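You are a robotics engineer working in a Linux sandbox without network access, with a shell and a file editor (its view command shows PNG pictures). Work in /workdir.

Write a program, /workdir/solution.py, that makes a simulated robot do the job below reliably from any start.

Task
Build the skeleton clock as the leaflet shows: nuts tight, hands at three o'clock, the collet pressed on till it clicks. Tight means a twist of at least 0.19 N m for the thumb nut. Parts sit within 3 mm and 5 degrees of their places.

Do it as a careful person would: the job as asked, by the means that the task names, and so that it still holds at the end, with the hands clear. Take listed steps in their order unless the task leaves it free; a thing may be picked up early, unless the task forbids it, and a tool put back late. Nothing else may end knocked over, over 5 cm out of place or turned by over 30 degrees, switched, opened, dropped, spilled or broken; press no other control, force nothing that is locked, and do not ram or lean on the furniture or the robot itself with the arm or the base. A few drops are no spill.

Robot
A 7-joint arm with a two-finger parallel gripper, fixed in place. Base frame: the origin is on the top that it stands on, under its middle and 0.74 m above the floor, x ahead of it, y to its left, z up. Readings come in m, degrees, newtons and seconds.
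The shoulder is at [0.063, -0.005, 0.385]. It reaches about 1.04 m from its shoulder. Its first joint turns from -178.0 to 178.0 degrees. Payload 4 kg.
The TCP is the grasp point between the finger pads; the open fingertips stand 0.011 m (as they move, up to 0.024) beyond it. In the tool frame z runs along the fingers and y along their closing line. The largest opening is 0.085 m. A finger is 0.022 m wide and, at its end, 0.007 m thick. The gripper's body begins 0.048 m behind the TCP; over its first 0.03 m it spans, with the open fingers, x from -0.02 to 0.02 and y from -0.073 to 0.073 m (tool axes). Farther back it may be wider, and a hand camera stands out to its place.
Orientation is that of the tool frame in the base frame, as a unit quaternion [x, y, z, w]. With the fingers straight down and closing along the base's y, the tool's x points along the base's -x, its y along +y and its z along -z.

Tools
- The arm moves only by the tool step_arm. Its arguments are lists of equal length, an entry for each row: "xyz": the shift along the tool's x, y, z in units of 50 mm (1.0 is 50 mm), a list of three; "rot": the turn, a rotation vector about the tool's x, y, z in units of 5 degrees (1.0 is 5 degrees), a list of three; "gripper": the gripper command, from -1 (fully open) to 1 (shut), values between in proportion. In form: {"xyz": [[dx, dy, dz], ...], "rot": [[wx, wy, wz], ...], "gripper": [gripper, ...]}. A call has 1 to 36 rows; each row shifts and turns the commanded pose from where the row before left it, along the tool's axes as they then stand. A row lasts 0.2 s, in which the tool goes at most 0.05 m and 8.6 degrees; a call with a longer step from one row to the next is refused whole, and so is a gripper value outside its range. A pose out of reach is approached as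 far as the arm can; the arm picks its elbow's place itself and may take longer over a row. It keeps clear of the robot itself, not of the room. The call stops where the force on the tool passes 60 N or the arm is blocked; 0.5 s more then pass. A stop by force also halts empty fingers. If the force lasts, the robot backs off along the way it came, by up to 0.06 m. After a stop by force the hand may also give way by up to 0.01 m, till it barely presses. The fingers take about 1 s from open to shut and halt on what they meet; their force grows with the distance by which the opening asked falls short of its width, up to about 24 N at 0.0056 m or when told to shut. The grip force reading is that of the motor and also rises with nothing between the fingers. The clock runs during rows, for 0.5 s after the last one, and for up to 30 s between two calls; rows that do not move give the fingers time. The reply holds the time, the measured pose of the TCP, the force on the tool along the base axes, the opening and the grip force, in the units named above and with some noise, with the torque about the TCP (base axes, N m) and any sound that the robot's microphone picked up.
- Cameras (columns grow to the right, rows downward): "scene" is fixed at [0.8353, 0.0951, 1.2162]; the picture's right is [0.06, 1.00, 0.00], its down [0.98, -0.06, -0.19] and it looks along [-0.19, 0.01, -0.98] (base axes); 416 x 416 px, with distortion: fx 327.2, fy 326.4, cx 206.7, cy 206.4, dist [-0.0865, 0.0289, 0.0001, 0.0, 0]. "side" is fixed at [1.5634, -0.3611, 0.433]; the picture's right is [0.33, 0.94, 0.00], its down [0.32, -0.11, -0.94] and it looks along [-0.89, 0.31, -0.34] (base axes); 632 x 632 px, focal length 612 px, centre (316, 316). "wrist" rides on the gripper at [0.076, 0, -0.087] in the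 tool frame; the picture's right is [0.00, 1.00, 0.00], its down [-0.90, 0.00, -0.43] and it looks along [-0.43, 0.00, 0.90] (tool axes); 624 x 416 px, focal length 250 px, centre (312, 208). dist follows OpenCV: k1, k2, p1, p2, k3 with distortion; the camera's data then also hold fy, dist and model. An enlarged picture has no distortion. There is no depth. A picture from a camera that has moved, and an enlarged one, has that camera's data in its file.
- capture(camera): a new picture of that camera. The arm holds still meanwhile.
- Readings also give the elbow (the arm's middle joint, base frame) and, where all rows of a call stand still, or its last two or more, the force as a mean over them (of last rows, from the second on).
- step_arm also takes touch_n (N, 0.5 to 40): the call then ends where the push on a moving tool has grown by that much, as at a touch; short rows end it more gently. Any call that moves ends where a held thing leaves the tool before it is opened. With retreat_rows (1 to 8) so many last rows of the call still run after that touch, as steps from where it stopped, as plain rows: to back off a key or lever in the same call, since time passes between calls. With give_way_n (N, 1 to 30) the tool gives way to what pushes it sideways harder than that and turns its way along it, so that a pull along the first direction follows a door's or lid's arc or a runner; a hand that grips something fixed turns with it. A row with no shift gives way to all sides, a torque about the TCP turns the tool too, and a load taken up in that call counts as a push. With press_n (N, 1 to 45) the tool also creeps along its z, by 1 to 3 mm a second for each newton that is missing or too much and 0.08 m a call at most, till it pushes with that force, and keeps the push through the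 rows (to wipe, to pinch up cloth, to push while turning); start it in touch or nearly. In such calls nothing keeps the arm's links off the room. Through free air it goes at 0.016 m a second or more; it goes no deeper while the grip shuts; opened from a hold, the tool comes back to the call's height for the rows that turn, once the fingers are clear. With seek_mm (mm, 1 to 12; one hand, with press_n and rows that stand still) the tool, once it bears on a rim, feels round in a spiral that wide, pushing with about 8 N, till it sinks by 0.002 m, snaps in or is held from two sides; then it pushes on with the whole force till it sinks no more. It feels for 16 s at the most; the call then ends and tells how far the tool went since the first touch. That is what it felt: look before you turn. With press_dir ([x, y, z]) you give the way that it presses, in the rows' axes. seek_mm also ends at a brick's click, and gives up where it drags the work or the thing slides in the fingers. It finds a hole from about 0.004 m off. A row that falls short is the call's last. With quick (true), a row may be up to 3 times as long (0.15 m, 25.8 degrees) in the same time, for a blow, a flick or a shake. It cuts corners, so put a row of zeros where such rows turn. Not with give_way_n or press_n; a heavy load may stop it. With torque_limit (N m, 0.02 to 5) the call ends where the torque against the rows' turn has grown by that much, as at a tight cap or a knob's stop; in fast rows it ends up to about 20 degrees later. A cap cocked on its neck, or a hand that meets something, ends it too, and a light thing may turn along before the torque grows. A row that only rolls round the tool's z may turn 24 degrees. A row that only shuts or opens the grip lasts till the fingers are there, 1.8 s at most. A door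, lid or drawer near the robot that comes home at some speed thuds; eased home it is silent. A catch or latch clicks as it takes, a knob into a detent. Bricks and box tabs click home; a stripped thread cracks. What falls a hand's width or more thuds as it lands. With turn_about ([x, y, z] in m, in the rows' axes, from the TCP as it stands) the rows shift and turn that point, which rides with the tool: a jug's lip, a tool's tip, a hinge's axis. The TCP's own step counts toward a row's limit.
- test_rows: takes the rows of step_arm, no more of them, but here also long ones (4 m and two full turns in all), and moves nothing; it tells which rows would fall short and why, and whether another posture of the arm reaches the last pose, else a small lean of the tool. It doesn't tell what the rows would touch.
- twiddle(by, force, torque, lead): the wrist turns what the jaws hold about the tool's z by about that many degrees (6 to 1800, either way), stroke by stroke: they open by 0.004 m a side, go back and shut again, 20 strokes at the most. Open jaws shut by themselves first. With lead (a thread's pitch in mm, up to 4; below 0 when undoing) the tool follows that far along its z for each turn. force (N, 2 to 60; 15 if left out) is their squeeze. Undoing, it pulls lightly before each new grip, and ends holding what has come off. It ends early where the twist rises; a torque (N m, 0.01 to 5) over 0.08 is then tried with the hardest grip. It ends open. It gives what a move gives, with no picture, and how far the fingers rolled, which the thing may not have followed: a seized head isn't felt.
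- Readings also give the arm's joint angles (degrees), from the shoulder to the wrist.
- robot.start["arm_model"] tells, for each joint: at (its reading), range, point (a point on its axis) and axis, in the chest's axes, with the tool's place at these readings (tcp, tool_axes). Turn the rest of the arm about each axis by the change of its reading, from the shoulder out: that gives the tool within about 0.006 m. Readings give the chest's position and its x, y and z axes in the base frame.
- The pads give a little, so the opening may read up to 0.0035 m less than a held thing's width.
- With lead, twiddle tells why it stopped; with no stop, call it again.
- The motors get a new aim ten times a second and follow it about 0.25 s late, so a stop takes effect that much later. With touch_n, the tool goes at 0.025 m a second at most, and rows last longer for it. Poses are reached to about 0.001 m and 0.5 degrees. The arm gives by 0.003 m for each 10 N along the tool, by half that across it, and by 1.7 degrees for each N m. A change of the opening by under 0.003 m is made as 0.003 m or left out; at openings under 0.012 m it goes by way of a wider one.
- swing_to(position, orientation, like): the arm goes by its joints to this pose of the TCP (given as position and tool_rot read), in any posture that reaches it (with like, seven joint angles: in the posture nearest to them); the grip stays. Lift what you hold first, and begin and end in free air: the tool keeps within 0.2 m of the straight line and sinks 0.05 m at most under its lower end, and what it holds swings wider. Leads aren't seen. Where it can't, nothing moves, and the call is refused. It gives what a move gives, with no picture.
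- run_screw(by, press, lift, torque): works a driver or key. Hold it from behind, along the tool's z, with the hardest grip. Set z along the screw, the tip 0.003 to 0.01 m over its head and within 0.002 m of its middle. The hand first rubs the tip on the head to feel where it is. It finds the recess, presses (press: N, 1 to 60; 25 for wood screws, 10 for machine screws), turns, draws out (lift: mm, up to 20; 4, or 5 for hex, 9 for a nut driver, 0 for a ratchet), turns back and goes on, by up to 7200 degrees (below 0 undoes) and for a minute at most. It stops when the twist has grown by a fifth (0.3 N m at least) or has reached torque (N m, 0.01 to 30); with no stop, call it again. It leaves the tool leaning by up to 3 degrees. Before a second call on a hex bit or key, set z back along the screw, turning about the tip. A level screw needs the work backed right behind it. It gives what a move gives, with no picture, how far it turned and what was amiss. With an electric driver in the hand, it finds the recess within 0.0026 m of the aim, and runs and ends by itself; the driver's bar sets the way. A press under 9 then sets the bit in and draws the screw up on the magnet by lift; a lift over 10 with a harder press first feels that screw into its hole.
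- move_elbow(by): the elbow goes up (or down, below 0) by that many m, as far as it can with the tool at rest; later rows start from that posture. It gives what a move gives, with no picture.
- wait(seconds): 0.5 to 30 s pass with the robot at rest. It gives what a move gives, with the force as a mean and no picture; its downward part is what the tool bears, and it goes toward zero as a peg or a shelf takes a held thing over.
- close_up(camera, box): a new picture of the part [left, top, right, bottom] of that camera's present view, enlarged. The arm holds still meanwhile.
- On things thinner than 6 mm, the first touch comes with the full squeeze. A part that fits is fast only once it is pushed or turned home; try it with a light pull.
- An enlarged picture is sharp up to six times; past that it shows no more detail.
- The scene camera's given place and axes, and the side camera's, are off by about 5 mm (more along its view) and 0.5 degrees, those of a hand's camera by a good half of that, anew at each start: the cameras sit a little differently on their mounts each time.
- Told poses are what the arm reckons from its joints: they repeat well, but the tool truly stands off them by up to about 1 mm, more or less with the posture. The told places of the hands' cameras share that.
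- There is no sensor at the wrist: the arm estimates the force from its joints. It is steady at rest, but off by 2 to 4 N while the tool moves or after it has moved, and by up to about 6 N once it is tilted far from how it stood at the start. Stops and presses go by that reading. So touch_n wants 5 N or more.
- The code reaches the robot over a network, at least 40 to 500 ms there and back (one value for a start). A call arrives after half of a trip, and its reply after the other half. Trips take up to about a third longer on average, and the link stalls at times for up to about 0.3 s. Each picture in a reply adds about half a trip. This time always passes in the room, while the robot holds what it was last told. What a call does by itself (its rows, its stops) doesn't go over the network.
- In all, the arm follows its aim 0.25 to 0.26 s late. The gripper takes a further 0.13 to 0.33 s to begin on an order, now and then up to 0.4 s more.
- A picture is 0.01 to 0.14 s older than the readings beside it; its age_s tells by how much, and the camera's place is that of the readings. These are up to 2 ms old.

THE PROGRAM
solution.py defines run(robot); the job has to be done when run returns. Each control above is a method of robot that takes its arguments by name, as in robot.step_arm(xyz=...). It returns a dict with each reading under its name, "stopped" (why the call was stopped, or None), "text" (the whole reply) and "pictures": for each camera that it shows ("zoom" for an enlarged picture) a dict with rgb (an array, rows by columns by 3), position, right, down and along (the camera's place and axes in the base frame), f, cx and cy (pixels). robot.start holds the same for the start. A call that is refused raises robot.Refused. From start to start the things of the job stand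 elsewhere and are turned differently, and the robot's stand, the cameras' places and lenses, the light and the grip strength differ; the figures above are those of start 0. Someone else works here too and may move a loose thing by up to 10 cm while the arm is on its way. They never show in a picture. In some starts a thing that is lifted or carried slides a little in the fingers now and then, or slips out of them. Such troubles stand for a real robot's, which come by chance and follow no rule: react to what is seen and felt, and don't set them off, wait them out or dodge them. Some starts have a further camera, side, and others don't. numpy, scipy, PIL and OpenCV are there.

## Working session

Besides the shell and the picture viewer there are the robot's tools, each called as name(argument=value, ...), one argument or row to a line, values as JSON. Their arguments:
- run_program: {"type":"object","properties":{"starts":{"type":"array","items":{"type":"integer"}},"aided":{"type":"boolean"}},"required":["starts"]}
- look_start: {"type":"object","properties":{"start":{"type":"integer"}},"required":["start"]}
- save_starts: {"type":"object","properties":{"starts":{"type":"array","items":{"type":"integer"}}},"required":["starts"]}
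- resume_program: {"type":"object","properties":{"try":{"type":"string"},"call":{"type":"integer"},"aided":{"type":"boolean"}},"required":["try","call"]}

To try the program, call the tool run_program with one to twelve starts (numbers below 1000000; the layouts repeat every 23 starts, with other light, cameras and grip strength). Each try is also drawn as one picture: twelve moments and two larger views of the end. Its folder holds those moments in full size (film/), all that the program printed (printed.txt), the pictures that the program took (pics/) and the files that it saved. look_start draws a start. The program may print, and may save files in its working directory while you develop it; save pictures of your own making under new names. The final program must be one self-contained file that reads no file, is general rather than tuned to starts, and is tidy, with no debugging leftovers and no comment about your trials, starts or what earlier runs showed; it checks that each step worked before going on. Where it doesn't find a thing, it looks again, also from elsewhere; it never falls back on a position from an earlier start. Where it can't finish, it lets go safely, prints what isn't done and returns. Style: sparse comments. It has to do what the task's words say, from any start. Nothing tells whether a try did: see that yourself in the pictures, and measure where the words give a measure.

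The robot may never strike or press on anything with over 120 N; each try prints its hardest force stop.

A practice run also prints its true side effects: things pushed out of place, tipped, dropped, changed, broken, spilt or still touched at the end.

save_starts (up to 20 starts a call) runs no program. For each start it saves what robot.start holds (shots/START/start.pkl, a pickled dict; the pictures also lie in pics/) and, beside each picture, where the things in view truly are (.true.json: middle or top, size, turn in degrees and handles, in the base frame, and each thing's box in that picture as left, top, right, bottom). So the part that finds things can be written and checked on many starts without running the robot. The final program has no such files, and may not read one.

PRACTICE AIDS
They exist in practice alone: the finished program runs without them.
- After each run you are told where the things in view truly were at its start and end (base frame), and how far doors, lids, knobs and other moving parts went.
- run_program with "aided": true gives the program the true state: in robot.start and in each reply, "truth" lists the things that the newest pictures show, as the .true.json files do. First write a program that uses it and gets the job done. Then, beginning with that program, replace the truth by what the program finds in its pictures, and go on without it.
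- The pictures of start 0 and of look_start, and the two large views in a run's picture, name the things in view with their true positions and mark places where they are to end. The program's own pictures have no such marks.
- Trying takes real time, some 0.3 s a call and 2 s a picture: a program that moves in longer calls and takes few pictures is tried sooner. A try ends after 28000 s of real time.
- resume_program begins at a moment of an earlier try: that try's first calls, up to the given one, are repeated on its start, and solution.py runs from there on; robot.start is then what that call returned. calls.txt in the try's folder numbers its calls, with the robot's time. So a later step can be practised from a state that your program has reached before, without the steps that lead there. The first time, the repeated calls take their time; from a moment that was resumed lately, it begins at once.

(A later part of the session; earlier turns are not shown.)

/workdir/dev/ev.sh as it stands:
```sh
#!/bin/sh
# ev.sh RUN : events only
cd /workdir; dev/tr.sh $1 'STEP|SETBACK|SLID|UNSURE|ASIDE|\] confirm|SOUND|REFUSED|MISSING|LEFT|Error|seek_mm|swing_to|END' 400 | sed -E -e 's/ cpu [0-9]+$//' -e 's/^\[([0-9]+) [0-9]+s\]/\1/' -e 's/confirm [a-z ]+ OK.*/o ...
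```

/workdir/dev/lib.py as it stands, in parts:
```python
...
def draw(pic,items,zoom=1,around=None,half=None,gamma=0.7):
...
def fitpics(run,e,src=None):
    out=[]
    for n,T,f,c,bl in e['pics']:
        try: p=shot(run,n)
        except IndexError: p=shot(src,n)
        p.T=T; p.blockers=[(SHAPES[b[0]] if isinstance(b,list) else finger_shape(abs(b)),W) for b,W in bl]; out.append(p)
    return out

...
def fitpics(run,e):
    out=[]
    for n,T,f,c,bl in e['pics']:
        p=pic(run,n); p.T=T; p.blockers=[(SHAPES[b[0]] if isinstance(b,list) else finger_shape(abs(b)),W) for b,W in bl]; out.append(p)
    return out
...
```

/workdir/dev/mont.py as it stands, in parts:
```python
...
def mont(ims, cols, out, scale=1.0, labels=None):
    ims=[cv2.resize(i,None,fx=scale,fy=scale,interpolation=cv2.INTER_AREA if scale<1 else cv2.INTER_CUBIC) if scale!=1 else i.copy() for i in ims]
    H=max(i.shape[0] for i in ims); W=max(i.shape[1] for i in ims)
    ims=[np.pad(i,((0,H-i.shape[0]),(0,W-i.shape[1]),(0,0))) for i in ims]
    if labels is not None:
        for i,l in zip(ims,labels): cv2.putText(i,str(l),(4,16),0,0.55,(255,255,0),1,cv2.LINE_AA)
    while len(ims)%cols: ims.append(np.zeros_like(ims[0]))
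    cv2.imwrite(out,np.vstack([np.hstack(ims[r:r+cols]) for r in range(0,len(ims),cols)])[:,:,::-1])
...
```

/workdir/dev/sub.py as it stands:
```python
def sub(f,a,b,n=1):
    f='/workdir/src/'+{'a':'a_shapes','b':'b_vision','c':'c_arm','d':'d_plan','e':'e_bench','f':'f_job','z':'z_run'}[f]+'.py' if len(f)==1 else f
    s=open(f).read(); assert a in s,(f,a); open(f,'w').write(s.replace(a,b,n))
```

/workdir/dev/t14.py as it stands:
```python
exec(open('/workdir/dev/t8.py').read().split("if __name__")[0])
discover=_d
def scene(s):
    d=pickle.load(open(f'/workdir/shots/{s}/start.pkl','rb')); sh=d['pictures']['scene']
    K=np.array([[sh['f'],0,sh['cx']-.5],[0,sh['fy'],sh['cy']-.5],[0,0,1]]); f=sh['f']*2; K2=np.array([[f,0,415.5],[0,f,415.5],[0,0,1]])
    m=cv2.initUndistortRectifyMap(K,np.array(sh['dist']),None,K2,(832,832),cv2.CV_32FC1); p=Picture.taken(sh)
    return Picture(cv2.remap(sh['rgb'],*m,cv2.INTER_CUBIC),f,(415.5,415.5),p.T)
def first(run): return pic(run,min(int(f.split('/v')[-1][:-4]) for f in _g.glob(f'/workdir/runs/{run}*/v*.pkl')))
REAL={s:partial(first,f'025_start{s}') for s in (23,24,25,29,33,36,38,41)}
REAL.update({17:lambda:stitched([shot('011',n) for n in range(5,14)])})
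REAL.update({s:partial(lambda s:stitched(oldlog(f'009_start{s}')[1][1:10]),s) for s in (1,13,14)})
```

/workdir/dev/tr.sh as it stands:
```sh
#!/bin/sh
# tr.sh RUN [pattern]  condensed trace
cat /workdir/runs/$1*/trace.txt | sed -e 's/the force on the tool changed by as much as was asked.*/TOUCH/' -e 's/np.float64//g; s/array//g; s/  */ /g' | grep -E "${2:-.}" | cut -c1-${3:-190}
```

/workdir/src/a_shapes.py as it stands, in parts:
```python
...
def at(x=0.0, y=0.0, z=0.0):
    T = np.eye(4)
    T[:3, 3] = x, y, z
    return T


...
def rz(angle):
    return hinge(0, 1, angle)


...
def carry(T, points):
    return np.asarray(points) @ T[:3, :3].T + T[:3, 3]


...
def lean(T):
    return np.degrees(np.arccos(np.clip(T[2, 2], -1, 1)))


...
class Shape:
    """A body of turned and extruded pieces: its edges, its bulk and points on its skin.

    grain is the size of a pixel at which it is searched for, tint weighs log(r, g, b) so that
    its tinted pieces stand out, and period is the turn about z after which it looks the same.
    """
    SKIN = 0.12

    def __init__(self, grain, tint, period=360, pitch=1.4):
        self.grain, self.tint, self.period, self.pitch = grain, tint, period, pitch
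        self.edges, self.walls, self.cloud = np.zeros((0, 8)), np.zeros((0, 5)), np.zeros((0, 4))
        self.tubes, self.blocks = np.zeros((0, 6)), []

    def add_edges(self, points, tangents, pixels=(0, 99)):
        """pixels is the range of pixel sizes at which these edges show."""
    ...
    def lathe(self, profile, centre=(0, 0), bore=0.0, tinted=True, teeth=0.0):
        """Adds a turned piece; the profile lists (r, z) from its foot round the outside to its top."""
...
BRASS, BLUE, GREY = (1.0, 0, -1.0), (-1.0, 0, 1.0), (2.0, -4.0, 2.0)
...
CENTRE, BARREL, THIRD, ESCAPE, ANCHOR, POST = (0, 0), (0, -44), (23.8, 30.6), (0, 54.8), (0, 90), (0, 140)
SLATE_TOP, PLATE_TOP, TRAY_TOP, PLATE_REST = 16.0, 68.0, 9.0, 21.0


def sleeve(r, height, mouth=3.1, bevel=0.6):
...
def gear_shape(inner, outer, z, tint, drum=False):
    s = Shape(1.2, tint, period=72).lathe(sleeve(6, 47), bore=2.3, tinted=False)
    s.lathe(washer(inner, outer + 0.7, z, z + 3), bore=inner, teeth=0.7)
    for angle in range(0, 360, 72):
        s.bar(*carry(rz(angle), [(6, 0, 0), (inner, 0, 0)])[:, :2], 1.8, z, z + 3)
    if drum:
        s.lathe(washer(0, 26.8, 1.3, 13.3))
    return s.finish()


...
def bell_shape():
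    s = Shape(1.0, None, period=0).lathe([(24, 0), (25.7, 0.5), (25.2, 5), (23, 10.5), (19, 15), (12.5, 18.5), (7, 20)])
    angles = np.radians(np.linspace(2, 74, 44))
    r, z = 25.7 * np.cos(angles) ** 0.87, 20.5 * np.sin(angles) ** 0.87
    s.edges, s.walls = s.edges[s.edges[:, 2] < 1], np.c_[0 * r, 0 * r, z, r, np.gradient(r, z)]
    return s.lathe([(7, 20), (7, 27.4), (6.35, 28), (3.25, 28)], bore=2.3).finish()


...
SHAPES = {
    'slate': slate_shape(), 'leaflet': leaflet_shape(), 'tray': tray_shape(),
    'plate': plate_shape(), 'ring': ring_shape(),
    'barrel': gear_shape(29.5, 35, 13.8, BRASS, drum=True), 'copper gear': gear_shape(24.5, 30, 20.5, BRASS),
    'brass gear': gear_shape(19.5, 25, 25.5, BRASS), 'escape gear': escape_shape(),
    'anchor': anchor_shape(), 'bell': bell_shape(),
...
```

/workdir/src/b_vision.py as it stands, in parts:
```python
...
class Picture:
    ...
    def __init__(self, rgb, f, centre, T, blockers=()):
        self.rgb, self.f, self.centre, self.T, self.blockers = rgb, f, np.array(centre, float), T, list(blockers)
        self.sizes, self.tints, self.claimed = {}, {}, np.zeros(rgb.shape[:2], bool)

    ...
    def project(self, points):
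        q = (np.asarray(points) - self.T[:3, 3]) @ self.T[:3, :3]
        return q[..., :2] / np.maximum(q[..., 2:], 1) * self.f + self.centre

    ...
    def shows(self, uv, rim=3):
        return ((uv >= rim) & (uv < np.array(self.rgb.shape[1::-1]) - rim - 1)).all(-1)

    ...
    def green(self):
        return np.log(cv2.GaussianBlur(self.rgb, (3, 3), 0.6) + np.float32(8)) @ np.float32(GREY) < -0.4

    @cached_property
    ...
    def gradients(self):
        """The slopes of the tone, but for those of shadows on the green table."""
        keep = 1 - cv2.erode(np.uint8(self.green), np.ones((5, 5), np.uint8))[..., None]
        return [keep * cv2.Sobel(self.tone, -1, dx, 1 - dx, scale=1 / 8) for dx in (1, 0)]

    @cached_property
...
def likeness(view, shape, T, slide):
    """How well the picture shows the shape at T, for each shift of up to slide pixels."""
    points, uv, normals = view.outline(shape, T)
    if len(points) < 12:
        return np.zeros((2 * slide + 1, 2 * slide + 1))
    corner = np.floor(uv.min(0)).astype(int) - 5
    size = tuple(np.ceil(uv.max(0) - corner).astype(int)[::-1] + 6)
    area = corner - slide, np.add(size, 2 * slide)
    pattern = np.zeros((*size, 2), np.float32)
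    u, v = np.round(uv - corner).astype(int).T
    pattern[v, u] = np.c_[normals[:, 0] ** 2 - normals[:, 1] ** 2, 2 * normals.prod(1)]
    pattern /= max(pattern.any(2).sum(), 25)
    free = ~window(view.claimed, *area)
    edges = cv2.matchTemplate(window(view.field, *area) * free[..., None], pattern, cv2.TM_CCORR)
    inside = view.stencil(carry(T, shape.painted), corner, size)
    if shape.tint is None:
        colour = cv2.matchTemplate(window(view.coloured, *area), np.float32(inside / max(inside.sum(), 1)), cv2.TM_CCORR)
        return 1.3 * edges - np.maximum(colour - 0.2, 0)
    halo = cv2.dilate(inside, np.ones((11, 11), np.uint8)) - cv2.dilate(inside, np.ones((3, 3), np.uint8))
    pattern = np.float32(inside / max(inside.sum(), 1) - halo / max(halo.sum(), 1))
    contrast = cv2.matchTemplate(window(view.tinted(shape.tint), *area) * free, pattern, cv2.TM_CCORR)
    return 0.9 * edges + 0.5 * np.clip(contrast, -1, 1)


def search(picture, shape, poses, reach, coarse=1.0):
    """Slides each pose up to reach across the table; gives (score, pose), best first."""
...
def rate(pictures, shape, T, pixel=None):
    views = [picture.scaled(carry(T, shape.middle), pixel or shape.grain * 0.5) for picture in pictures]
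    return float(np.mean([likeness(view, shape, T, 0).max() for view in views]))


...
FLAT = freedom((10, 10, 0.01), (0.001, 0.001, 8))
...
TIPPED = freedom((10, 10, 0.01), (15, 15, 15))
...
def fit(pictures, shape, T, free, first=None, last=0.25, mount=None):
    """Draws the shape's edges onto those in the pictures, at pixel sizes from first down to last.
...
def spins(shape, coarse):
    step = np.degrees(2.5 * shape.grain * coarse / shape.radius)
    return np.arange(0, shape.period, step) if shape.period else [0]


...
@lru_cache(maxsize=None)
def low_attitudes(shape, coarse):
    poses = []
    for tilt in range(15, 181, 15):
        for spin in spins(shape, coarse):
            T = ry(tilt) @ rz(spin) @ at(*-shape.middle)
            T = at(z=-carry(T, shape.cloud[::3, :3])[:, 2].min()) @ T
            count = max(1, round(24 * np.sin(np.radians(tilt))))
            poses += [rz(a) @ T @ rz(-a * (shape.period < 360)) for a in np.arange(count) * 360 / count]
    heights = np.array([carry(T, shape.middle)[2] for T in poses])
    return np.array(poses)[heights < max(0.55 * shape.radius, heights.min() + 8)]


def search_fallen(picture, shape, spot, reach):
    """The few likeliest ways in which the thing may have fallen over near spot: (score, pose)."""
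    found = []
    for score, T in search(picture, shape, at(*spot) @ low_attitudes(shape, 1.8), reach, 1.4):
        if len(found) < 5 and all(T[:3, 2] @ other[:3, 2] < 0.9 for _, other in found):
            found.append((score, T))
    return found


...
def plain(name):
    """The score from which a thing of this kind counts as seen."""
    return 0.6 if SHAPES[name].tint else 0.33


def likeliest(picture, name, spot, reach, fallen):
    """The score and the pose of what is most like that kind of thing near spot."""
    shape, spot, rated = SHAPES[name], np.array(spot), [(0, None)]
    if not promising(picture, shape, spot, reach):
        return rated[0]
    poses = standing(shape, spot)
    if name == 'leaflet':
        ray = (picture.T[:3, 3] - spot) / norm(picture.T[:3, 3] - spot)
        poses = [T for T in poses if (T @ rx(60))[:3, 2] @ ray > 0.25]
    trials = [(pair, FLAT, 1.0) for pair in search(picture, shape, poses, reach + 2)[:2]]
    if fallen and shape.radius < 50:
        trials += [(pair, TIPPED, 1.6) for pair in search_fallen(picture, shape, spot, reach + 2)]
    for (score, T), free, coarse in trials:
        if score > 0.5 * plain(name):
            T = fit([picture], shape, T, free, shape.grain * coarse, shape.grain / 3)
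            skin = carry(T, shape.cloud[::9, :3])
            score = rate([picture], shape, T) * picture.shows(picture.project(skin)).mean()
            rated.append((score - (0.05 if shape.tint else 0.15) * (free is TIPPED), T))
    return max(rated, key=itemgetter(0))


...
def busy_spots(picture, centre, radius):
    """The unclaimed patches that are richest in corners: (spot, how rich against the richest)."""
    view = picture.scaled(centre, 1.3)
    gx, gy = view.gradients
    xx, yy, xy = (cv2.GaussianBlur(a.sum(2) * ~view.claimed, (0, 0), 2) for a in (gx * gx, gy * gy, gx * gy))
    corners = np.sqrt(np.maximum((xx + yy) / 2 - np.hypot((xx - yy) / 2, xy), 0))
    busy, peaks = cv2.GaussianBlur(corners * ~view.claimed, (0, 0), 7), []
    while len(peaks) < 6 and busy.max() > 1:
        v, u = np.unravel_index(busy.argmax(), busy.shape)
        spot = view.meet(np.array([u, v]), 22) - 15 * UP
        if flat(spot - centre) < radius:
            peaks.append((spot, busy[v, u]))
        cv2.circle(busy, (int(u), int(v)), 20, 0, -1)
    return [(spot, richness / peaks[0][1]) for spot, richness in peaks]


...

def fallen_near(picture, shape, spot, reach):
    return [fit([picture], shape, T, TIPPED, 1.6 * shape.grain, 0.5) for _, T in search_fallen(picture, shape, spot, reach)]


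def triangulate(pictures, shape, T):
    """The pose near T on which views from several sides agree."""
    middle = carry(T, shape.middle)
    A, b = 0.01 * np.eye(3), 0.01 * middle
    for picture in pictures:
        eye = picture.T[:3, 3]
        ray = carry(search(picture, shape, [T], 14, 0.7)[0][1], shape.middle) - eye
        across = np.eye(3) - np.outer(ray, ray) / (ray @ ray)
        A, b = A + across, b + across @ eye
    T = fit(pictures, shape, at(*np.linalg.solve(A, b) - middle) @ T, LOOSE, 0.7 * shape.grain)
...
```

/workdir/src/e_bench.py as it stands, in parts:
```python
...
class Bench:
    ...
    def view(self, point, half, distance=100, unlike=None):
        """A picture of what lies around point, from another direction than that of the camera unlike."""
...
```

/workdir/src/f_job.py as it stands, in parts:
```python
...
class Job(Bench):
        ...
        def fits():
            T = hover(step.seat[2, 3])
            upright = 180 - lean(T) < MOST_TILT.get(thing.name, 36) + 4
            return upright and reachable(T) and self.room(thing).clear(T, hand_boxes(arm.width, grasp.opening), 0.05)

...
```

run_program(
  starts=[24,41,23,47],
)

```text
start 24: the program ran to its end; ended at 498 s after 82 calls; force stops 0; side effects: none; picture: runs/026_start24/film.png
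truly, at the start (base frame, m): slate clock back middle [0.526, -0.082, 0.054], turned -127.0 degrees; clock pillar middle [0.193, -0.105, 0.024], turned 7.0 degrees; clock pillar middle [0.351, -0.113, 0.033], turned -127.0 degrees; clock pillar middle [0.294, -0.059, 0.033], turned -130.0 degrees; clock pillar middle [0.443, -0.24, 0.033], turned 42.0 degrees; spring barrel middle [0.594, 0.167, 0.033], turned 47.0 degrees; large copper gear middle [0.645, 0.085, 0.033], turned 114.0 degrees; small brass gear middle [0.721, 0.032, 0.033], turned 47.0 degrees; steel escape gear middle [0.76, -0.076, 0.015], turned -85.0 degrees; pallet anchor middle [0.785, 0.063, 0.033], turned 137.0 degrees; pierced clock plate middle [0.258, -0.255, 0.023], turned 45.0 degrees; clock bell middle [0.349, -0.391, 0.023], turned 45.0 degrees; chapter ring middle [0.713, 0.254, 0.015], turned 47.0 degrees; hour hand middle [0.872, 0.055, 0.005], turned 98.0 degrees; minute hand middle [0.857, 0.186, 0.014], turned 47.0 degrees; thumb nut middle [0.39, -0.237, 0.015], turned -135.0 degrees
truly, at the end (base frame, m): slate clock back middle [0.526, -0.082, 0.054], turned -127.0 degrees; clock pillar middle [0.193, -0.105, 0.024], turned 7.0 degrees; clock pillar middle [0.351, -0.113, 0.033], turned -127.0 degrees; clock pillar middle [0.294, -0.059, 0.033], turned -130.0 degrees; clock pillar middle [0.443, -0.24, 0.033], turned 42.0 degrees; spring barrel middle [0.594, 0.167, 0.033], turned 47.0 degrees; large copper gear middle [0.645, 0.085, 0.033], turned 114.0 degrees; small brass gear middle [0.721, 0.032, 0.033], turned 47.0 degrees; steel escape gear middle [0.76, -0.076, 0.015], turned -85.0 degrees; pallet anchor middle [0.785, 0.063, 0.033], turned 137.0 degrees;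 pierced clock plate middle [0.258, -0.255, 0.023], turned 45.0 degrees; clock bell middle [0.349, -0.391, 0.023], turned 45.0 degrees; chapter ring middle [0.713, 0.254, 0.015], turned 47.0 degrees; hour hand middle [0.872, 0.055, 0.005], turned 98.0 degrees; minute hand middle [0.857, 0.186, 0.014], turned 47.0 degrees; thumb nut middle [0.39, -0.237, 0.015], turned -135.0 degrees
Not done: escape gear, bell

start 41: the program ran to its end; ended at 232 s after 98 calls; force stops 0; side effects: none; picture: runs/026_start41/film.png
truly, at the start (base frame, m): slate clock back middle [0.596, -0.128, 0.054], turned -152.0 degrees; clock pillar middle [0.246, -0.088, 0.024], turned 63.0 degrees; clock pillar middle [0.406, -0.342, 0.033], turned 38.0 degrees; clock pillar middle [0.361, -0.124, 0.033], turned 45.0 degrees; clock pillar middle [0.491, -0.281, 0.033], turned -175.0 degrees; spring barrel middle [0.628, 0.129, 0.033], turned 45.0 degrees; large copper gear middle [0.695, 0.062, 0.033], turned 45.0 degrees; small brass gear middle [0.752, -0.009, 0.033], turned 45.0 degrees; steel escape gear middle [0.965, 0.194, 0.024], turned 158.0 degrees; pallet anchor middle [0.793, 0.077, 0.033], turned 45.0 degrees; pierced clock plate middle [0.294, -0.291, 0.023], turned 45.0 degrees; clock bell middle [0.198, -0.455, 0.014], turned 14.0 degrees; chapter ring middle [0.749, 0.212, 0.015], turned 45.0 degrees; hour hand middle [0.917, -0.012, 0.005], turned -55.0 degrees; minute hand middle [0.892, 0.141, 0.014], turned 45.0 degrees; thumb nut middle [0.425, -0.272, 0.015], turned -135.0 degrees
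truly, at the end (base frame, m): slate clock back middle [0.596, -0.128, 0.054], turned -152.0 degrees; clock pillar middle [0.246, -0.088, 0.024], turned 63.0 degrees; clock pillar middle [0.406, -0.342, 0.033], turned 38.0 degrees; clock pillar middle [0.361, -0.124, 0.033], turned 45.0 degrees; clock pillar middle [0.491, -0.281, 0.033], turned -175.0 degrees; spring barrel middle [0.628, 0.129, 0.033], turned 45.0 degrees; large copper gear middle [0.695, 0.062, 0.033], turned 45.0 degrees; small brass gear middle [0.752, -0.009, 0.033], turned 45.0 degrees; steel escape gear middle [0.604, -0.145, 0.04], turned 155.0 degrees; pallet anchor middle [0.793, 0.077, 0.033], turned 45.0 degrees; pierced clock plate middle [0.294, -0.291, 0.023], turned 45.0 degrees; clock bell middle [0.198, -0.455, 0.014], turned 14.0 degrees; chapter ring middle [0.749, 0.212, 0.015], turned 45.0 degrees; hour hand middle [0.917, -0.012, 0.005], turned -55.0 degrees; minute hand middle [0.892, 0.141, 0.014], turned 45.0 degrees; thumb nut middle [0.425, -0.272, 0.015], turned -135.0 degrees
Not done: bell

start 23: the program ran to its end; ended at 177 s after 70 calls; force stops 0; side effects: none; picture: runs/026_start23/film.png
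truly, at the start (base frame, m): slate clock back middle [0.554, -0.021, 0.054], turned -50.0 degrees; clock pillar middle [0.584, -0.439, 0.024], turned -165.0 degrees; clock pillar middle [0.649, -0.196, 0.033], turned 81.0 degrees; clock pillar middle [0.581, -0.276, 0.033], turned 97.0 degrees; clock pillar middle [0.742, -0.115, 0.033], turned 7.0 degrees; spring barrel middle [0.331, 0.027, 0.033], turned 135.0 degrees; large copper gear middle [0.398, 0.094, 0.033], turned 135.0 degrees; small brass gear middle [0.478, 0.144, 0.033], turned -124.0 degrees; steel escape gear middle [0.343, 0.392, 0.024], turned -3.0 degrees; pallet anchor middle [0.383, 0.192, 0.033], turned 135.0 degrees; pierced clock plate middle [0.75, -0.307, 0.023], turned 135.0 degrees; clock bell middle [0.989, -0.285, 0.014], turned 8.0 degrees; chapter ring middle [0.247, 0.149, 0.015], turned 135.0 degrees; hour hand middle [0.437, 0.222, 0.014], turned -154.0 degrees; minute hand middle [0.319, 0.291, 0.014], turned 135.0 degrees; thumb nut middle [0.732, -0.176, 0.015], turned -45.0 degrees
truly, at the end (base frame, m): slate clock back middle [0.554, -0.021, 0.054], turned -50.0 degrees; clock pillar middle [0.584, -0.439, 0.024], turned -165.0 degrees; clock pillar middle [0.649, -0.196, 0.033], turned 81.0 degrees; clock pillar middle [0.581, -0.276, 0.033], turned 97.0 degrees; clock pillar middle [0.742, -0.115, 0.033], turned 7.0 degrees; spring barrel middle [0.331, 0.027, 0.033], turned 135.0 degrees; large copper gear middle [0.398, 0.094, 0.033], turned 135.0 degrees; small brass gear middle [0.478, 0.144, 0.033], turned -124.0 degrees; steel escape gear middle [0.568, -0.01, 0.04], turned -33.0 degrees; pallet anchor middle [0.383, 0.192, 0.033], turned 135.0 degrees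; pierced clock plate middle [0.75, -0.307, 0.023], turned 135.0 degrees; clock bell middle [0.989, -0.285, 0.014], turned 8.0 degrees; chapter ring middle [0.247, 0.149, 0.015], turned 135.0 degrees; hour hand middle [0.437, 0.222, 0.014], turned -154.0 degrees; minute hand middle [0.319, 0.291, 0.014], turned 135.0 degrees; thumb nut middle [0.732, -0.176, 0.015], turned -45.0 degrees
Not done: bell

start 47: the program ran to its end; ended at 574 s after 148 calls; force stops 0; side effects: none; picture: runs/026_start47/film.png
truly, at the start (base frame, m): slate clock back middle [0.526, -0.082, 0.054], turned -127.0 degrees; clock pillar middle [0.193, -0.105, 0.024], turned 7.0 degrees; clock pillar middle [0.351, -0.113, 0.033], turned -127.0 degrees; clock pillar middle [0.294, -0.059, 0.033], turned -130.0 degrees; clock pillar middle [0.443, -0.24, 0.033], turned 42.0 degrees; spring barrel middle [0.594, 0.167, 0.033], turned 47.0 degrees; large copper gear middle [0.645, 0.085, 0.033], turned 114.0 degrees; small brass gear middle [0.721, 0.032, 0.033], turned 47.0 degrees; steel escape gear middle [0.76, -0.076, 0.015], turned -85.0 degrees; pallet anchor middle [0.785, 0.063, 0.033], turned 137.0 degrees; pierced clock plate middle [0.258, -0.255, 0.023], turned 45.0 degrees; clock bell middle [0.349, -0.391, 0.023], turned 45.0 degrees; chapter ring middle [0.713, 0.253, 0.015], turned 47.0 degrees; hour hand middle [0.872, 0.055, 0.005], turned 98.0 degrees; minute hand middle [0.857, 0.186, 0.014], turned 47.0 degrees; thumb nut middle [0.39, -0.237, 0.015], turned -135.0 degrees
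truly, at the end (base frame, m): slate clock back middle [0.526, -0.082, 0.054], turned -127.0 degrees; clock pillar middle [0.193, -0.105, 0.024], turned 7.0 degrees; clock pillar middle [0.351, -0.113, 0.033], turned -127.0 degrees; clock pillar middle [0.294, -0.059, 0.033], turned -130.0 degrees; clock pillar middle [0.443, -0.24, 0.033], turned 42.0 degrees; spring barrel middle [0.594, 0.167, 0.033], turned 47.0 degrees; large copper gear middle [0.645, 0.085, 0.033], turned 114.0 degrees; small brass gear middle [0.721, 0.032, 0.033], turned 47.0 degrees; steel escape gear middle [0.541, -0.093, 0.04], turned -66.0 degrees; pallet anchor middle [0.785, 0.063, 0.033], turned 137.0 degrees; pierced clock plate middle [0.258, -0.255, 0.023], turned 45.0 degrees; clock bell middle [0.608, -0.145, 0.05], turned 68.0 degrees; chapter ring middle [0.713, 0.253, 0.015], turned 47.0 degrees; hour hand middle [0.872, 0.055, 0.005], turned 98.0 degrees; minute hand middle [0.857, 0.186, 0.014], turned 47.0 degrees; thumb nut middle [0.39, -0.237, 0.015], turned -135.0 degrees
```

```bash
cd /workdir; cat > dev/f.sh <<'E'
#!/bin/sh
# f.sh RUN from to [exclude]
cd /workdir; dev/tr.sh $1 . 280 | awk -F'[][ ]' "\$2>=$2 && \$2<=$3" | grep -vE "${4:- fit |look p|clock_stays}" | sed -E -e 's/^\[([0-9]+) [0-9]+s\]/\1/' -e 's/step_arm //' -e 's/stopped in row/@/' -e "s/\{'out of reach, approached as far as the arm can':/OOR/" -e "s/\{'touch_n': [0-9]+\}/T/" | cut -c1-${5:-160}
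E
chmod +x dev/f.sh; for s in 24 47 41 23; do dev/ev.sh 026_start$s 110; done; dev/f.sh 026_start23 50 70 | head -30
```

```text
0 escape gear;11 MISSING ['pillar', 'pillar', 'nut', 'nut', 'collet'];11 MISSING ['pillar', 'pillar', 'escape gear', 'nut', 'nut', 'collet'];33 MISSING ['pillar', 'pillar', 'nut', 'nut', 'collet'];33 MISSING ['pillar', 'pillar', 'escape gear', 'nut', 'nut', 'collet'];35 MISSING ['escape gear'];37 MISSING ['escape gear'];40 MISSING ['escape gear'];51 !escape gear is not where it was;51 escape gear;57 !escape gear is not where it was;57 escape gear;63 !escape gear is not where it was;63 escape gear;69 !escape gear is not where it was;69 escape gear;75 !escape gear is not where it was;75 escape gear;81 !escape gear is not where it was;82 END cpu 479 mem 357;
0 escape gear;6 swing_to 0 {'position': [0.598866688349872, -0.03496701569825357, 0.38], 'like': [-3.7127132810229684, 35, 0;16 MISSING ['pillar', 'nut', 'nut', 'collet'];16 MISSING ['pillar', 'escape gear', 'nut', 'nut', 'collet'];38 MISSING ['pillar', 'nut', 'nut', 'collet'];38 MISSING ['pillar', 'escape gear', 'nut', 'collet'];40 MISSING ['escape gear'];42 MISSING ['escape gear'];44 MISSING ['escape gear'];46 MISSING ['escape gear'];48 MISSING ['escape gear'];50 MISSING ['escape gear'];54 swing_to 0 {'position': [0.4071053092307313, -0.41366399928424813, 0.38], 'like': [-49.99999999999999, 35, ;64 MISSING ['pillar', 'nut', 'nut', 'collet'];64 MISSING ['pillar', 'escape gear', 'nut', 'nut', 'collet'];71 !that is the bell;71 escape gear;75 !that is the bell;75 escape gear;79 MISSING ['escape gear'];79 !escape gear is not where it was;79 escape gear;89 MISSING ['pillar', 'nut', 'nut', 'collet'];89 MISSING ['pillar', 'nut', 'collet'];93 ASIDE;esc bel 148 END cpu 413 mem 371;
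0 escape gear;10 MISSING ['pillar', 'pillar'];10 MISSING ['pillar', 'pillar'];24 ASIDE;esc 61 bell;65 MISSING ['bell'];65 !bell is not where it was;65 bell;75 MISSING ['pillar', 'pillar'];75 MISSING ['pillar', 'pillar'];79 ASIDE;81 !views of the bell disagree;81 bell;85 !no way to take the bell;85 bell;89 !no way to take the bell;89 bell;93 !no way to take the bell;93 bell;97 !no way to take the bell;98 END cpu 144 mem 369;
0 escape gear;10 MISSING ['pillar', 'nut', 'collet'];10 MISSING ['pillar', 'collet'] ok;45 bell;49 !no way to take the bell;49 bell;53 !no way to take the bell;53 bell;57 !no way to take the bell;57 bell;61 !no way to take the bell;61 bell;65 !no way to take the bell;65 bell;69 !no way to take the bell;70 END cpu 128 mem 376;
50 6 [ 874.1 -339.6 67.3] F [-0.7 -1.7 0.5] w 60.1 [-29 79 -11 48 6 9 9] 
52 11 [ 919.6 -168.4 88.4] F [ 0.5 -0.6 0. ] w 60.1 [ -6 75 9 52 -1 9 -11] 
53 identified 2s bell [ 989.8 -287.6 6.5] lean 171 0.59 2
53 SETBACK no way to take the bell
53 STEP bell cpu 112
54 6 [ 902.2 -171. 88.1] F [-0.4 0.7 -0.4] w 60.1 [ -6 73 9 58 -2 6 -11] 
56 10 [ 859.8 -336.6 79.9] F [-1.1 -0.6 1.7] w 60.1 [-29 75 -10 54 7 7 7] 
57 identified 2s bell [ 990.1 -285.5 9. ] lean 175 0.61 2
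57 SETBACK no way to take the bell
57 STEP bell cpu 116
58 6 [ 852.1 -333. 90.1] F [-1.4 0.6 1.6] w 60.1 [-29 73 -11 57 7 6 7] 
60 10 [ 923.7 -168.6 83.6] F [-2.2 -2.2 1.2] w 60.1 [ -6 76 9 50 -1 10 -11] 
61 identified 2s bell [ 990.4 -285.6 8. ] lean 175 0.64 2
61 SETBACK no way to take the bell
61 STEP bell cpu 119
62 6 [ 902. -169.6 89.7] F [-1. -2.6 0. ] w 60.1 [ -6 72 9 58 -1 5 -11] 
64 10 [ 869.9 -346.6 82.2] F [-0.5 -0.8 -2.3] w 60.1 [-29 77 -10 49 6 10 7] 
65 identified 2s bell [ 989.1 -285.6 7.8] lean 179 0.66 2
65 SETBACK no way to take the bell
65 STEP bell cpu 123
66 6 [ 851.7 -333. 89.2] F [-0.9 -2.5 0.1] w 60.1 [-29 73 -10 57 6 5 7] 
68 10 [ 924.6 -168.1 82.8] F [-0.7 0.1 0.6] w 60.1 [ -6 76 8 50 -2 9 -10] 
69 identified 2s bell [ 990. -285.5 8.6] lean 175 0.67 2
69 SETBACK no way to take the bell
70 27 [381.9 -63.7 379.6] F [ 0.9 -1.5 1.4] w 60.1 [-12 5 0 106 0 69 1] 
70 END cpu 128 mem 376
```

```bash
cd /workdir; cat > tmp/e.py <<'E'
exec(open('dev/sub.py').read())
sub('b','''        return np.log(cv2.GaussianBlur(self.rgb, (3, 3), 0.6) + np.float32(8)) @ np.float32(GREY) < -0.4
''','''        """The pixels of the table's green, lit or in shadow."""
        level = np.log(cv2.GaussianBlur(self.rgb, (3, 3), 0.6) + np.float32(8))
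        return (level @ np.float32(GREY) < -0.4) & (level[..., 1] > level[..., 0] - 0.03)
''')
sub('b','''        """The slopes of the tone, but for those of shadows on the green table."""
        keep = 1 - cv2.erode(np.uint8(self.green), np.ones((5, 5), np.uint8))[..., None]
        return [keep * cv2.Sobel(self.tone, -1, dx, 1 - dx, scale=1 / 8) for dx in (1, 0)]
''','''        return cv2.Sobel(self.tone, -1, 1, 0, scale=1 / 8), cv2.Sobel(self.tone, -1, 0, 1, scale=1 / 8)
''')
sub('b',"np.maximum(colour - 0.2, 0)","np.maximum(colour - shape.gloss, 0)")
sub('b','''    xx, yy, xy = (cv2.GaussianBlur(a.sum(2) * ~view.claimed, (0, 0), 2) for a in (gx * gx, gy * gy, gx * gy))''','''    counted = ~view.claimed & ~cv2.erode(np.uint8(view.green), np.ones((5, 5), np.uint8)).astype(bool)
    xx, yy, xy = (cv2.GaussianBlur(a.sum(2) * counted, (0, 0), 2) for a in (gx * gx, gy * gy, gx * gy))''')
sub('a','''    its tinted pieces stand out, and period is the turn about z after which it looks the same.
''','''    its tinted pieces stand out, and period is the turn about z after which it looks the same.
    Plain steel has no tint; gloss is the share of it that may mirror the colours around.
''')
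sub('a','''    def __init__(self, grain, tint, period=360, pitch=1.4):
        self.grain, self.tint, self.period, self.pitch = grain, tint, period, pitch
''','''    def __init__(self, grain, tint, period=360, pitch=1.4, gloss=0.2):
        self.grain, self.tint, self.period, self.pitch, self.gloss = grain, tint, period, pitch, gloss
''')
sub('a',"    s = Shape(1.0, None, period=0).lathe([(24, 0),","    s = Shape(1.0, None, period=0, gloss=0.65)\n    s.lathe([(24, 0),")
E
python3 tmp/e.py; dev/tr.sh 026_start24 'look p|overview|identified|discover|SETB' 150 | sed -n 7,26p | cut -c1-120;  dev/tr.sh 026_start47 'look p|identified|grasp|SETB|gauged|release' 150 | awk -F'[][ ]' '$2>=89 && $2<=130' | cut -c1-150
```

```text
[13 44s] look p13 f 339
[15 48s] look p15 f 340
[17 51s] look p17 f 340
[19 55s] look p19 f 339
[21 59s] look p21 f 340
[23 61s] look p23 f 340
[33 80s] overview p33
[33 80s] discover 0s MISSING ['pillar', 'pillar', 'nut', 'nut', 'collet']
[33 80s] discover 23s fallen MISSING ['pillar', 'pillar', 'escape gear', 'nut', 'nut', 'collet']
[35 113s] look p35 f 516
[35 113s] discover 37s fallen MISSING ['escape gear']
[37 145s] look p37 f 516
[37 145s] discover 42s fallen MISSING ['escape gear']
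[40 184s] look p40 f 521
[40 184s] discover 0s fallen MISSING ['escape gear']
[43 194s] look p43 f 518
[43 194s] discover 12s fallen escape gear:0.37/74@84,-524 
[45 208s] look p45 f 558
[48 221s] look p48 f 543
[51 227s] look p51 f 347
[91 449s] look p91 f 557
[93 459s] look p93 f 539
[93 459s] identified 8s escape gear [746.5 -60.3 3.7] lean 64 0.41 2
[93 459s] grasp 4.0s cost 4.5 [ -6.6 710.4 32.9 -41.8 0. -0. ] -> [ -5.8 627.7 34.7 -0. -0. -0. ] hold at [ 0. -0. -7.] ASIDE
[95 467s] look p95 f 878
[95 467s] grasp 3.8s cost 32.2 [ -6.9 710.9 33. -43.7 -10. 9. ] -> [ 0.7 548.8 40.3 -30.7 57.6 -0. ] hold at [-0. 0. -7.] ASIDE
[105 489s] look p105 f 620
[105 489s] gauged escape gear [-0.7 0.3 1.3] [ 0.7 0.3 -1.5] 0.72 
[108 495s] release at [-121.1 61.8 -0.9]
[113 505s] look p113 f 560
[113 505s] identified 1s escape gear [618.5 -2. -1. ] lean 0 0.62 1
[113 505s] grasp 2.1s cost 4.5 [ -0.2 558.5 59.2 -0. 0. -0. ] -> [-10.9 490.4 76.2 -2.4 -0. -0. ] hold at [ 0. 0. -4.5] 
[115 511s] look p115 f 876
[115 511s] grasp 2.0s cost 4.3 [ -0.2 558.6 59.9 0. 0. -0. ] -> [-10.9 490.4 76.2 -2.3 -0. -0. ] hold at [ 0. -0. -4.5] 
[121 522s] look p121 f 250
[121 522s] gauged escape gear [-0. -0. 0.2] [-0.1 -0.3 0.6] 0.43 
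[123 525s] look p123 f 680
[123 525s] gauged escape gear [-0.6 0.5 0.4] [ 0.6 0.7 -0.6] 0.31 
[126 533s] release at [ 0.2 54.3 15.2]
[129 536s] look p129 f 831
```

```bash
cd /workdir; for s in 23 25 29 33 38 41; do dev/tr.sh 025_start$s 'gauged escape|identified.*escape' 200 | sed -E -e 's/.*identified.*lean [0-9]+/I/' -e 's/.*\]//' | tr '\n' ' '; echo -n '|'; done; echo; cat > tmp/a.py <<'E'
exec(open('/workdir/dev/t14.py').read())
sh=SHAPES['escape gear']; L=fits('026_start47'); e=[e for e in L if e['who']=='triangulate' and e['name']=='escape gear' and len(e['pics'])==3][0]
ps=fitpics('026_start47',e); T=e['T']; print(T[:3,3],lean(T),[round(rate([p],sh,T),2) for p in ps]); ims=[draw(p,[(sh,T)],360,carry(T,sh.middle),40) for p in ps]
for p in ps:
    t=time.time(); F=search_fallen(p,sh,(760,-76,0),26); R=[fit([p],sh,W,TIPPED,1.9,0.5) for s,W in F]
    print([(round(s,2),round(rate([p],sh,W),2),int(np.degrees(np.arccos(min(1,W[:3,2]@T[:3,2]))))) for (s,_),W in zip(F,R)],'%.0fs'%(time.time()-t))
e=[e for e in L if e['who']=='gauge' and e['name']=='escape gear'][-4]; p=fitpics('026_start47',e)[0]; ims.append(draw(p,[(sh,e['T'])],360,carry(e['T'],sh.middle),40)); print(rate([p],sh,e['T']))
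mont(ims,4,'tmp/m.png',1,None)
E
python3 tmp/a.py
```

```text
I 0.66 1  0.52   0.54  |I 0.69 1  0.42   0.49  |I 0.62 1  0.37   0.46  |I 0.61 1  0.45   0.57  |I 0.54 1  0.31   0.29 SLID   0.25   0.27   0.50 SLID  I 0.63 1  0.34   0.29 SLID   0.38   0.27   0.46 SLID  |I 0.67 1  0.50  I 0.65 1  0.36   0.33  |
[747.1  -59.45   5.72] 67.34491859630705 [0.48, 0.55, 0.49]
[(0.43, 0.13, 14), (0.36, 0.36, 165), (0.31, 0.46, 0), (0.25, 0.12, 169), (0.23, 0.11, 97)] 8s
[(0.47, 0.26, 161), (0.45, 0.31, 8), (0.43, 0.18, 129), (0.4, 0.27, 104), (0.36, 0.16, 81)] 7s
[(0.42, 0.34, 1), (0.41, 0.04, 85), (0.4, 0.18, 154), (0.39, 0.15, 123), (0.39, 0.24, 95)] 7s
0.31456491351127625
```

View /workdir/tmp/m.png

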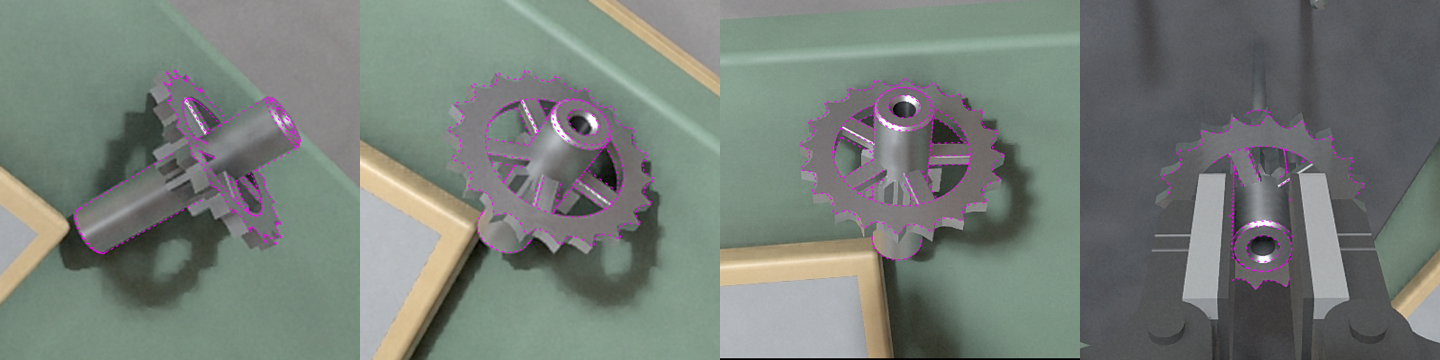

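```bash
cd /workdir; cat > tmp/e.py <<'E'
exec(open('dev/sub.py').read())
sub('b','''def search_fallen(picture, shape, spot, reach):
    """The few likeliest ways in which the thing may have fallen over near spot: (score, pose)."""
    found = []
    for score, T in search(picture, shape, at(*spot) @ low_attitudes(shape, 1.8), reach, 1.4):
        if len(found) < 5 and all(T[:3, 2] @ other[:3, 2] < 0.9 for _, other in found):
            found.append((score, T))
    return found
''','''def fallen_near(picture, shape, spot, reach):
    """The few likeliest poses of a thing that has fallen over near spot."""
    rough, poses = [], []
    for _, T in search(picture, shape, at(*spot) @ low_attitudes(shape), reach, 1.4):
        if len(rough) < 6 and all(T[:3, 2] @ other[:3, 2] < 0.93 for other in rough):
            rough.append(T)
    for T in rough:
        T = fit([picture], shape, T, TIPPED, 1.6 * shape.grain, 0.8 * shape.grain)
        if shape.period == GEAR_PERIOD:
            T = max((T @ rz(a) for a in range(0, GEAR_PERIOD, 4)), key=partial(rate, [picture], shape))
        poses.append(fit([picture], shape, T, TIPPED, 0.6 * shape.grain, 0.5))
    return poses
''')
sub('b','''def fallen_near(picture, shape, spot, reach):
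    return [fit([picture], shape, T, TIPPED, 1.6 * shape.grain, 0.5) for _, T in search_fallen(picture, shape, spot, reach)]


''','')
sub('b','''def low_attitudes(shape, coarse):
    poses = []
    for tilt in range(15, 181, 15):
        for spin in spins(shape, coarse):''','''def low_attitudes(shape):
    poses = []
    for tilt in range(15, 181, 15):
        for spin in spins(shape, 4.5 if shape.period == GEAR_PERIOD else 1.8):''')
sub('b','''    trials = [(pair, FLAT, 1.0) for pair in search(picture, shape, poses, reach + 2)[:2]]
    if fallen and shape.radius < 50:
        trials += [(pair, TIPPED, 1.6) for pair in search_fallen(picture, shape, spot, reach + 2)]
    for (score, T), free, coarse in trials:
        if score > 0.5 * plain(name):
            T = fit([picture], shape, T, free, shape.grain * coarse, shape.grain / 3)
            skin = carry(T, shape.cloud[::9, :3])
            score = rate([picture], shape, T) * picture.shows(picture.project(skin)).mean()
            rated.append((score - (0.05 if shape.tint else 0.15) * (free is TIPPED), T))
''','''    poses = [fit([picture], shape, T, FLAT, shape.grain, shape.grain / 3)
             for score, T in search(picture, shape, poses, reach + 2)[:2] if score > 0.5 * plain(name)]
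    if fallen and shape.radius < 50:
        poses += fallen_near(picture, shape, spot, reach + 2)
    for T in poses:
        in_view = picture.shows(picture.project(carry(T, shape.cloud[::9, :3]))).mean()
        rated.append((rate([picture], shape, T) * in_view - (0.25 if name == 'bell' else 0.06) * (lean(T) > 1), T))
''')
sub('a',"s = Shape(1.2, tint, period=72).lathe","s = Shape(1.2, tint, GEAR_PERIOD).lathe")
sub('a',"for angle in range(0, 360, 72):","for angle in range(0, 360, GEAR_PERIOD):")
sub('a',"PLATE_REST = 16.0, 68.0, 9.0, 21.0\n","PLATE_REST = 16.0, 68.0, 9.0, 21.0\nGEAR_PERIOD = 72\n")
E
python3 tmp/e.py; cat > tmp/a.py <<'E'
exec(open('/workdir/dev/t14.py').read())
sh=SHAPES['escape gear']; L=fits('026_start47'); e=[e for e in L if e['who']=='triangulate' and e['name']=='escape gear' and len(e['pics'])==3][0]
ps=fitpics('026_start47',e); T=e['T']
for p in ps+[first('025_start24'),first('026_start47'),REAL[1]()]:
    t=time.time(); R=fallen_near(p,sh,(755,-76,0),26)
    print([(round(rate([p],sh,W),2),int(np.degrees(np.arccos(min(1,W[:3,2]@T[:3,2]))))) for W in R],'%.0fs'%(time.time()-t))
E
python3 tmp/a.py; dev/f.sh 025_start33 195 216 'look p|clock_stays|^\[[0-9 s]*\] step_arm' | grep -B5 UNSURE
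```

```text
[(0.27, 15), (0.33, 165), (0.47, 0), (0.22, 84), (0.04, 148), (0.28, 179)] 5s
[(0.25, 158), (0.48, 2), (0.15, 136), (0.29, 105), (0.12, 81), (0.05, 57)] 5s
[(0.16, 154), (0.15, 123), (0.44, 0), (0.04, 86), (0.17, 98), (0.11, 153)] 6s
[(0.3, 154), (0.35, 19), (0.27, 43), (0.32, 90), (0.37, 0), (0.24, 153)] 4s
[(0.47, 17), (0.24, 97), (0.37, 32), (0.34, 90), (0.3, 61), (0.38, 1)] 4s
[(0.39, 35), (0.27, 90), (0.33, 64), (0.31, 32), (0.24, 82), (0.34, 7)] 5s
```

```bash
cd /workdir; dev/tr.sh 025_start33 'fit gauge anchor|gauged anchor' 170 | cut -c1-170; dev/tr.sh 025_start33 'UNSURE'
```

```text
[191 425s] fit gauge anchor #179 [497.9 -64. 130.3] yaw 50.7 lean 0.8 moved [-0.4 -0.3 -0.1] 0.7 score 0.42
[191 425s] fit gauge anchor #180 [495.2 -60.9 130.7] yaw 50.7 lean 6.0 moved [ 0.8 -1.1 -0.1] 2.2 score 0.39
[191 425s] fit gauge anchor #181 [496. -62.1 131.1] yaw 50.8 lean 4.1 moved [-0.4 -0.4 -1.3] 0.9 score 0.40
[191 425s] fit gauge anchor #182 [492.4 -57.4 131.2] yaw 50.5 lean 11.8 moved [-0.1 0.4 -0.1] 0.3 score 0.38
[191 425s] gauged anchor [-0.2 -0. 0.1] [ 0.6 0.3 -0. ] 0.42 UNSURE
[194 434s] fit gauge anchor #183 [577.6 355.1 34.7] yaw -49.0 lean 0.3 moved [ 0.2 -0.1 -0.3] 0.4 score 0.51
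[194 434s] fit gauge anchor #184 [577.7 355.1 34.9] yaw -48.9 lean 0.4 moved [-2. -1.6 -0.2] 3.7 score 0.51
[194 434s] fit gauge anchor #185 [580.5 357.2 33.6] yaw -49.0 lean 6.4 moved [-1.5 -1.1 -1.8] 1.6 score 0.42
[194 434s] fit gauge anchor #186 [577.6 355. 34.5] yaw -49.0 lean 0.4 moved [ 0.1 -0.1 -0.5] 0.4 score 0.50
[194 434s] gauged anchor [-0.1 -0. 0.3] [-0.3 0.3 -0.1] 0.51 
[210 473s] fit gauge anchor #193 [497.5 -62.8 128.7] yaw 50.4 lean 0.4 moved [ 0.1 0.1 -0.2] 0.3 score 0.85
[210 473s] fit gauge anchor #194 [497.5 -63. 128.5] yaw 50.4 lean 1.0 moved [ 0.1 -0.1 1.7] 1.0 score 0.84
[210 473s] fit gauge anchor #195 [497.6 -62.7 128.9] yaw 50.3 lean 1.0 moved [0.1 0.2 0.1] 1.0 score 0.84
[210 473s] fit gauge anchor #196 [497.5 -63.5 128. ] yaw 50.4 lean 1.2 moved [0.2 2.2 1. ] 2.8 score 0.86
[210 473s] gauged anchor [0.3 0.1 0.2] [-0. -0.3 0. ] 0.85 
[212 476s] fit gauge anchor #197 [497.5 -62. 76.3] yaw 50.3 lean 0.3 moved [-0.2 0.1 0.1] 0.3 score 0.81
[212 476s] fit gauge anchor #198 [497.5 -62. 76.4] yaw 50.3 lean 0.3 moved [-0.2 0.2 0.1] 0.4 score 0.81
[212 476s] fit gauge anchor #199 [497.5 -62.3 76. ] yaw 50.4 lean 0.2 moved [-0.2 2.7 1.7] 4.3 score 0.81
[212 476s] fit gauge anchor #200 [497.5 -62.5 75.8] yaw 50.4 lean 0.0 moved [-0.1 5.2 1.2] 8.2 score 0.81
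[212 476s] gauged anchor [-0.1 -0.1 -0.1] [0.1 0.3 0.1] 0.81 
[191 425s] gauged anchor [-0.2 -0. 0.1] [ 0.6 0.3 -0. ] 0.42 UNSURE
```

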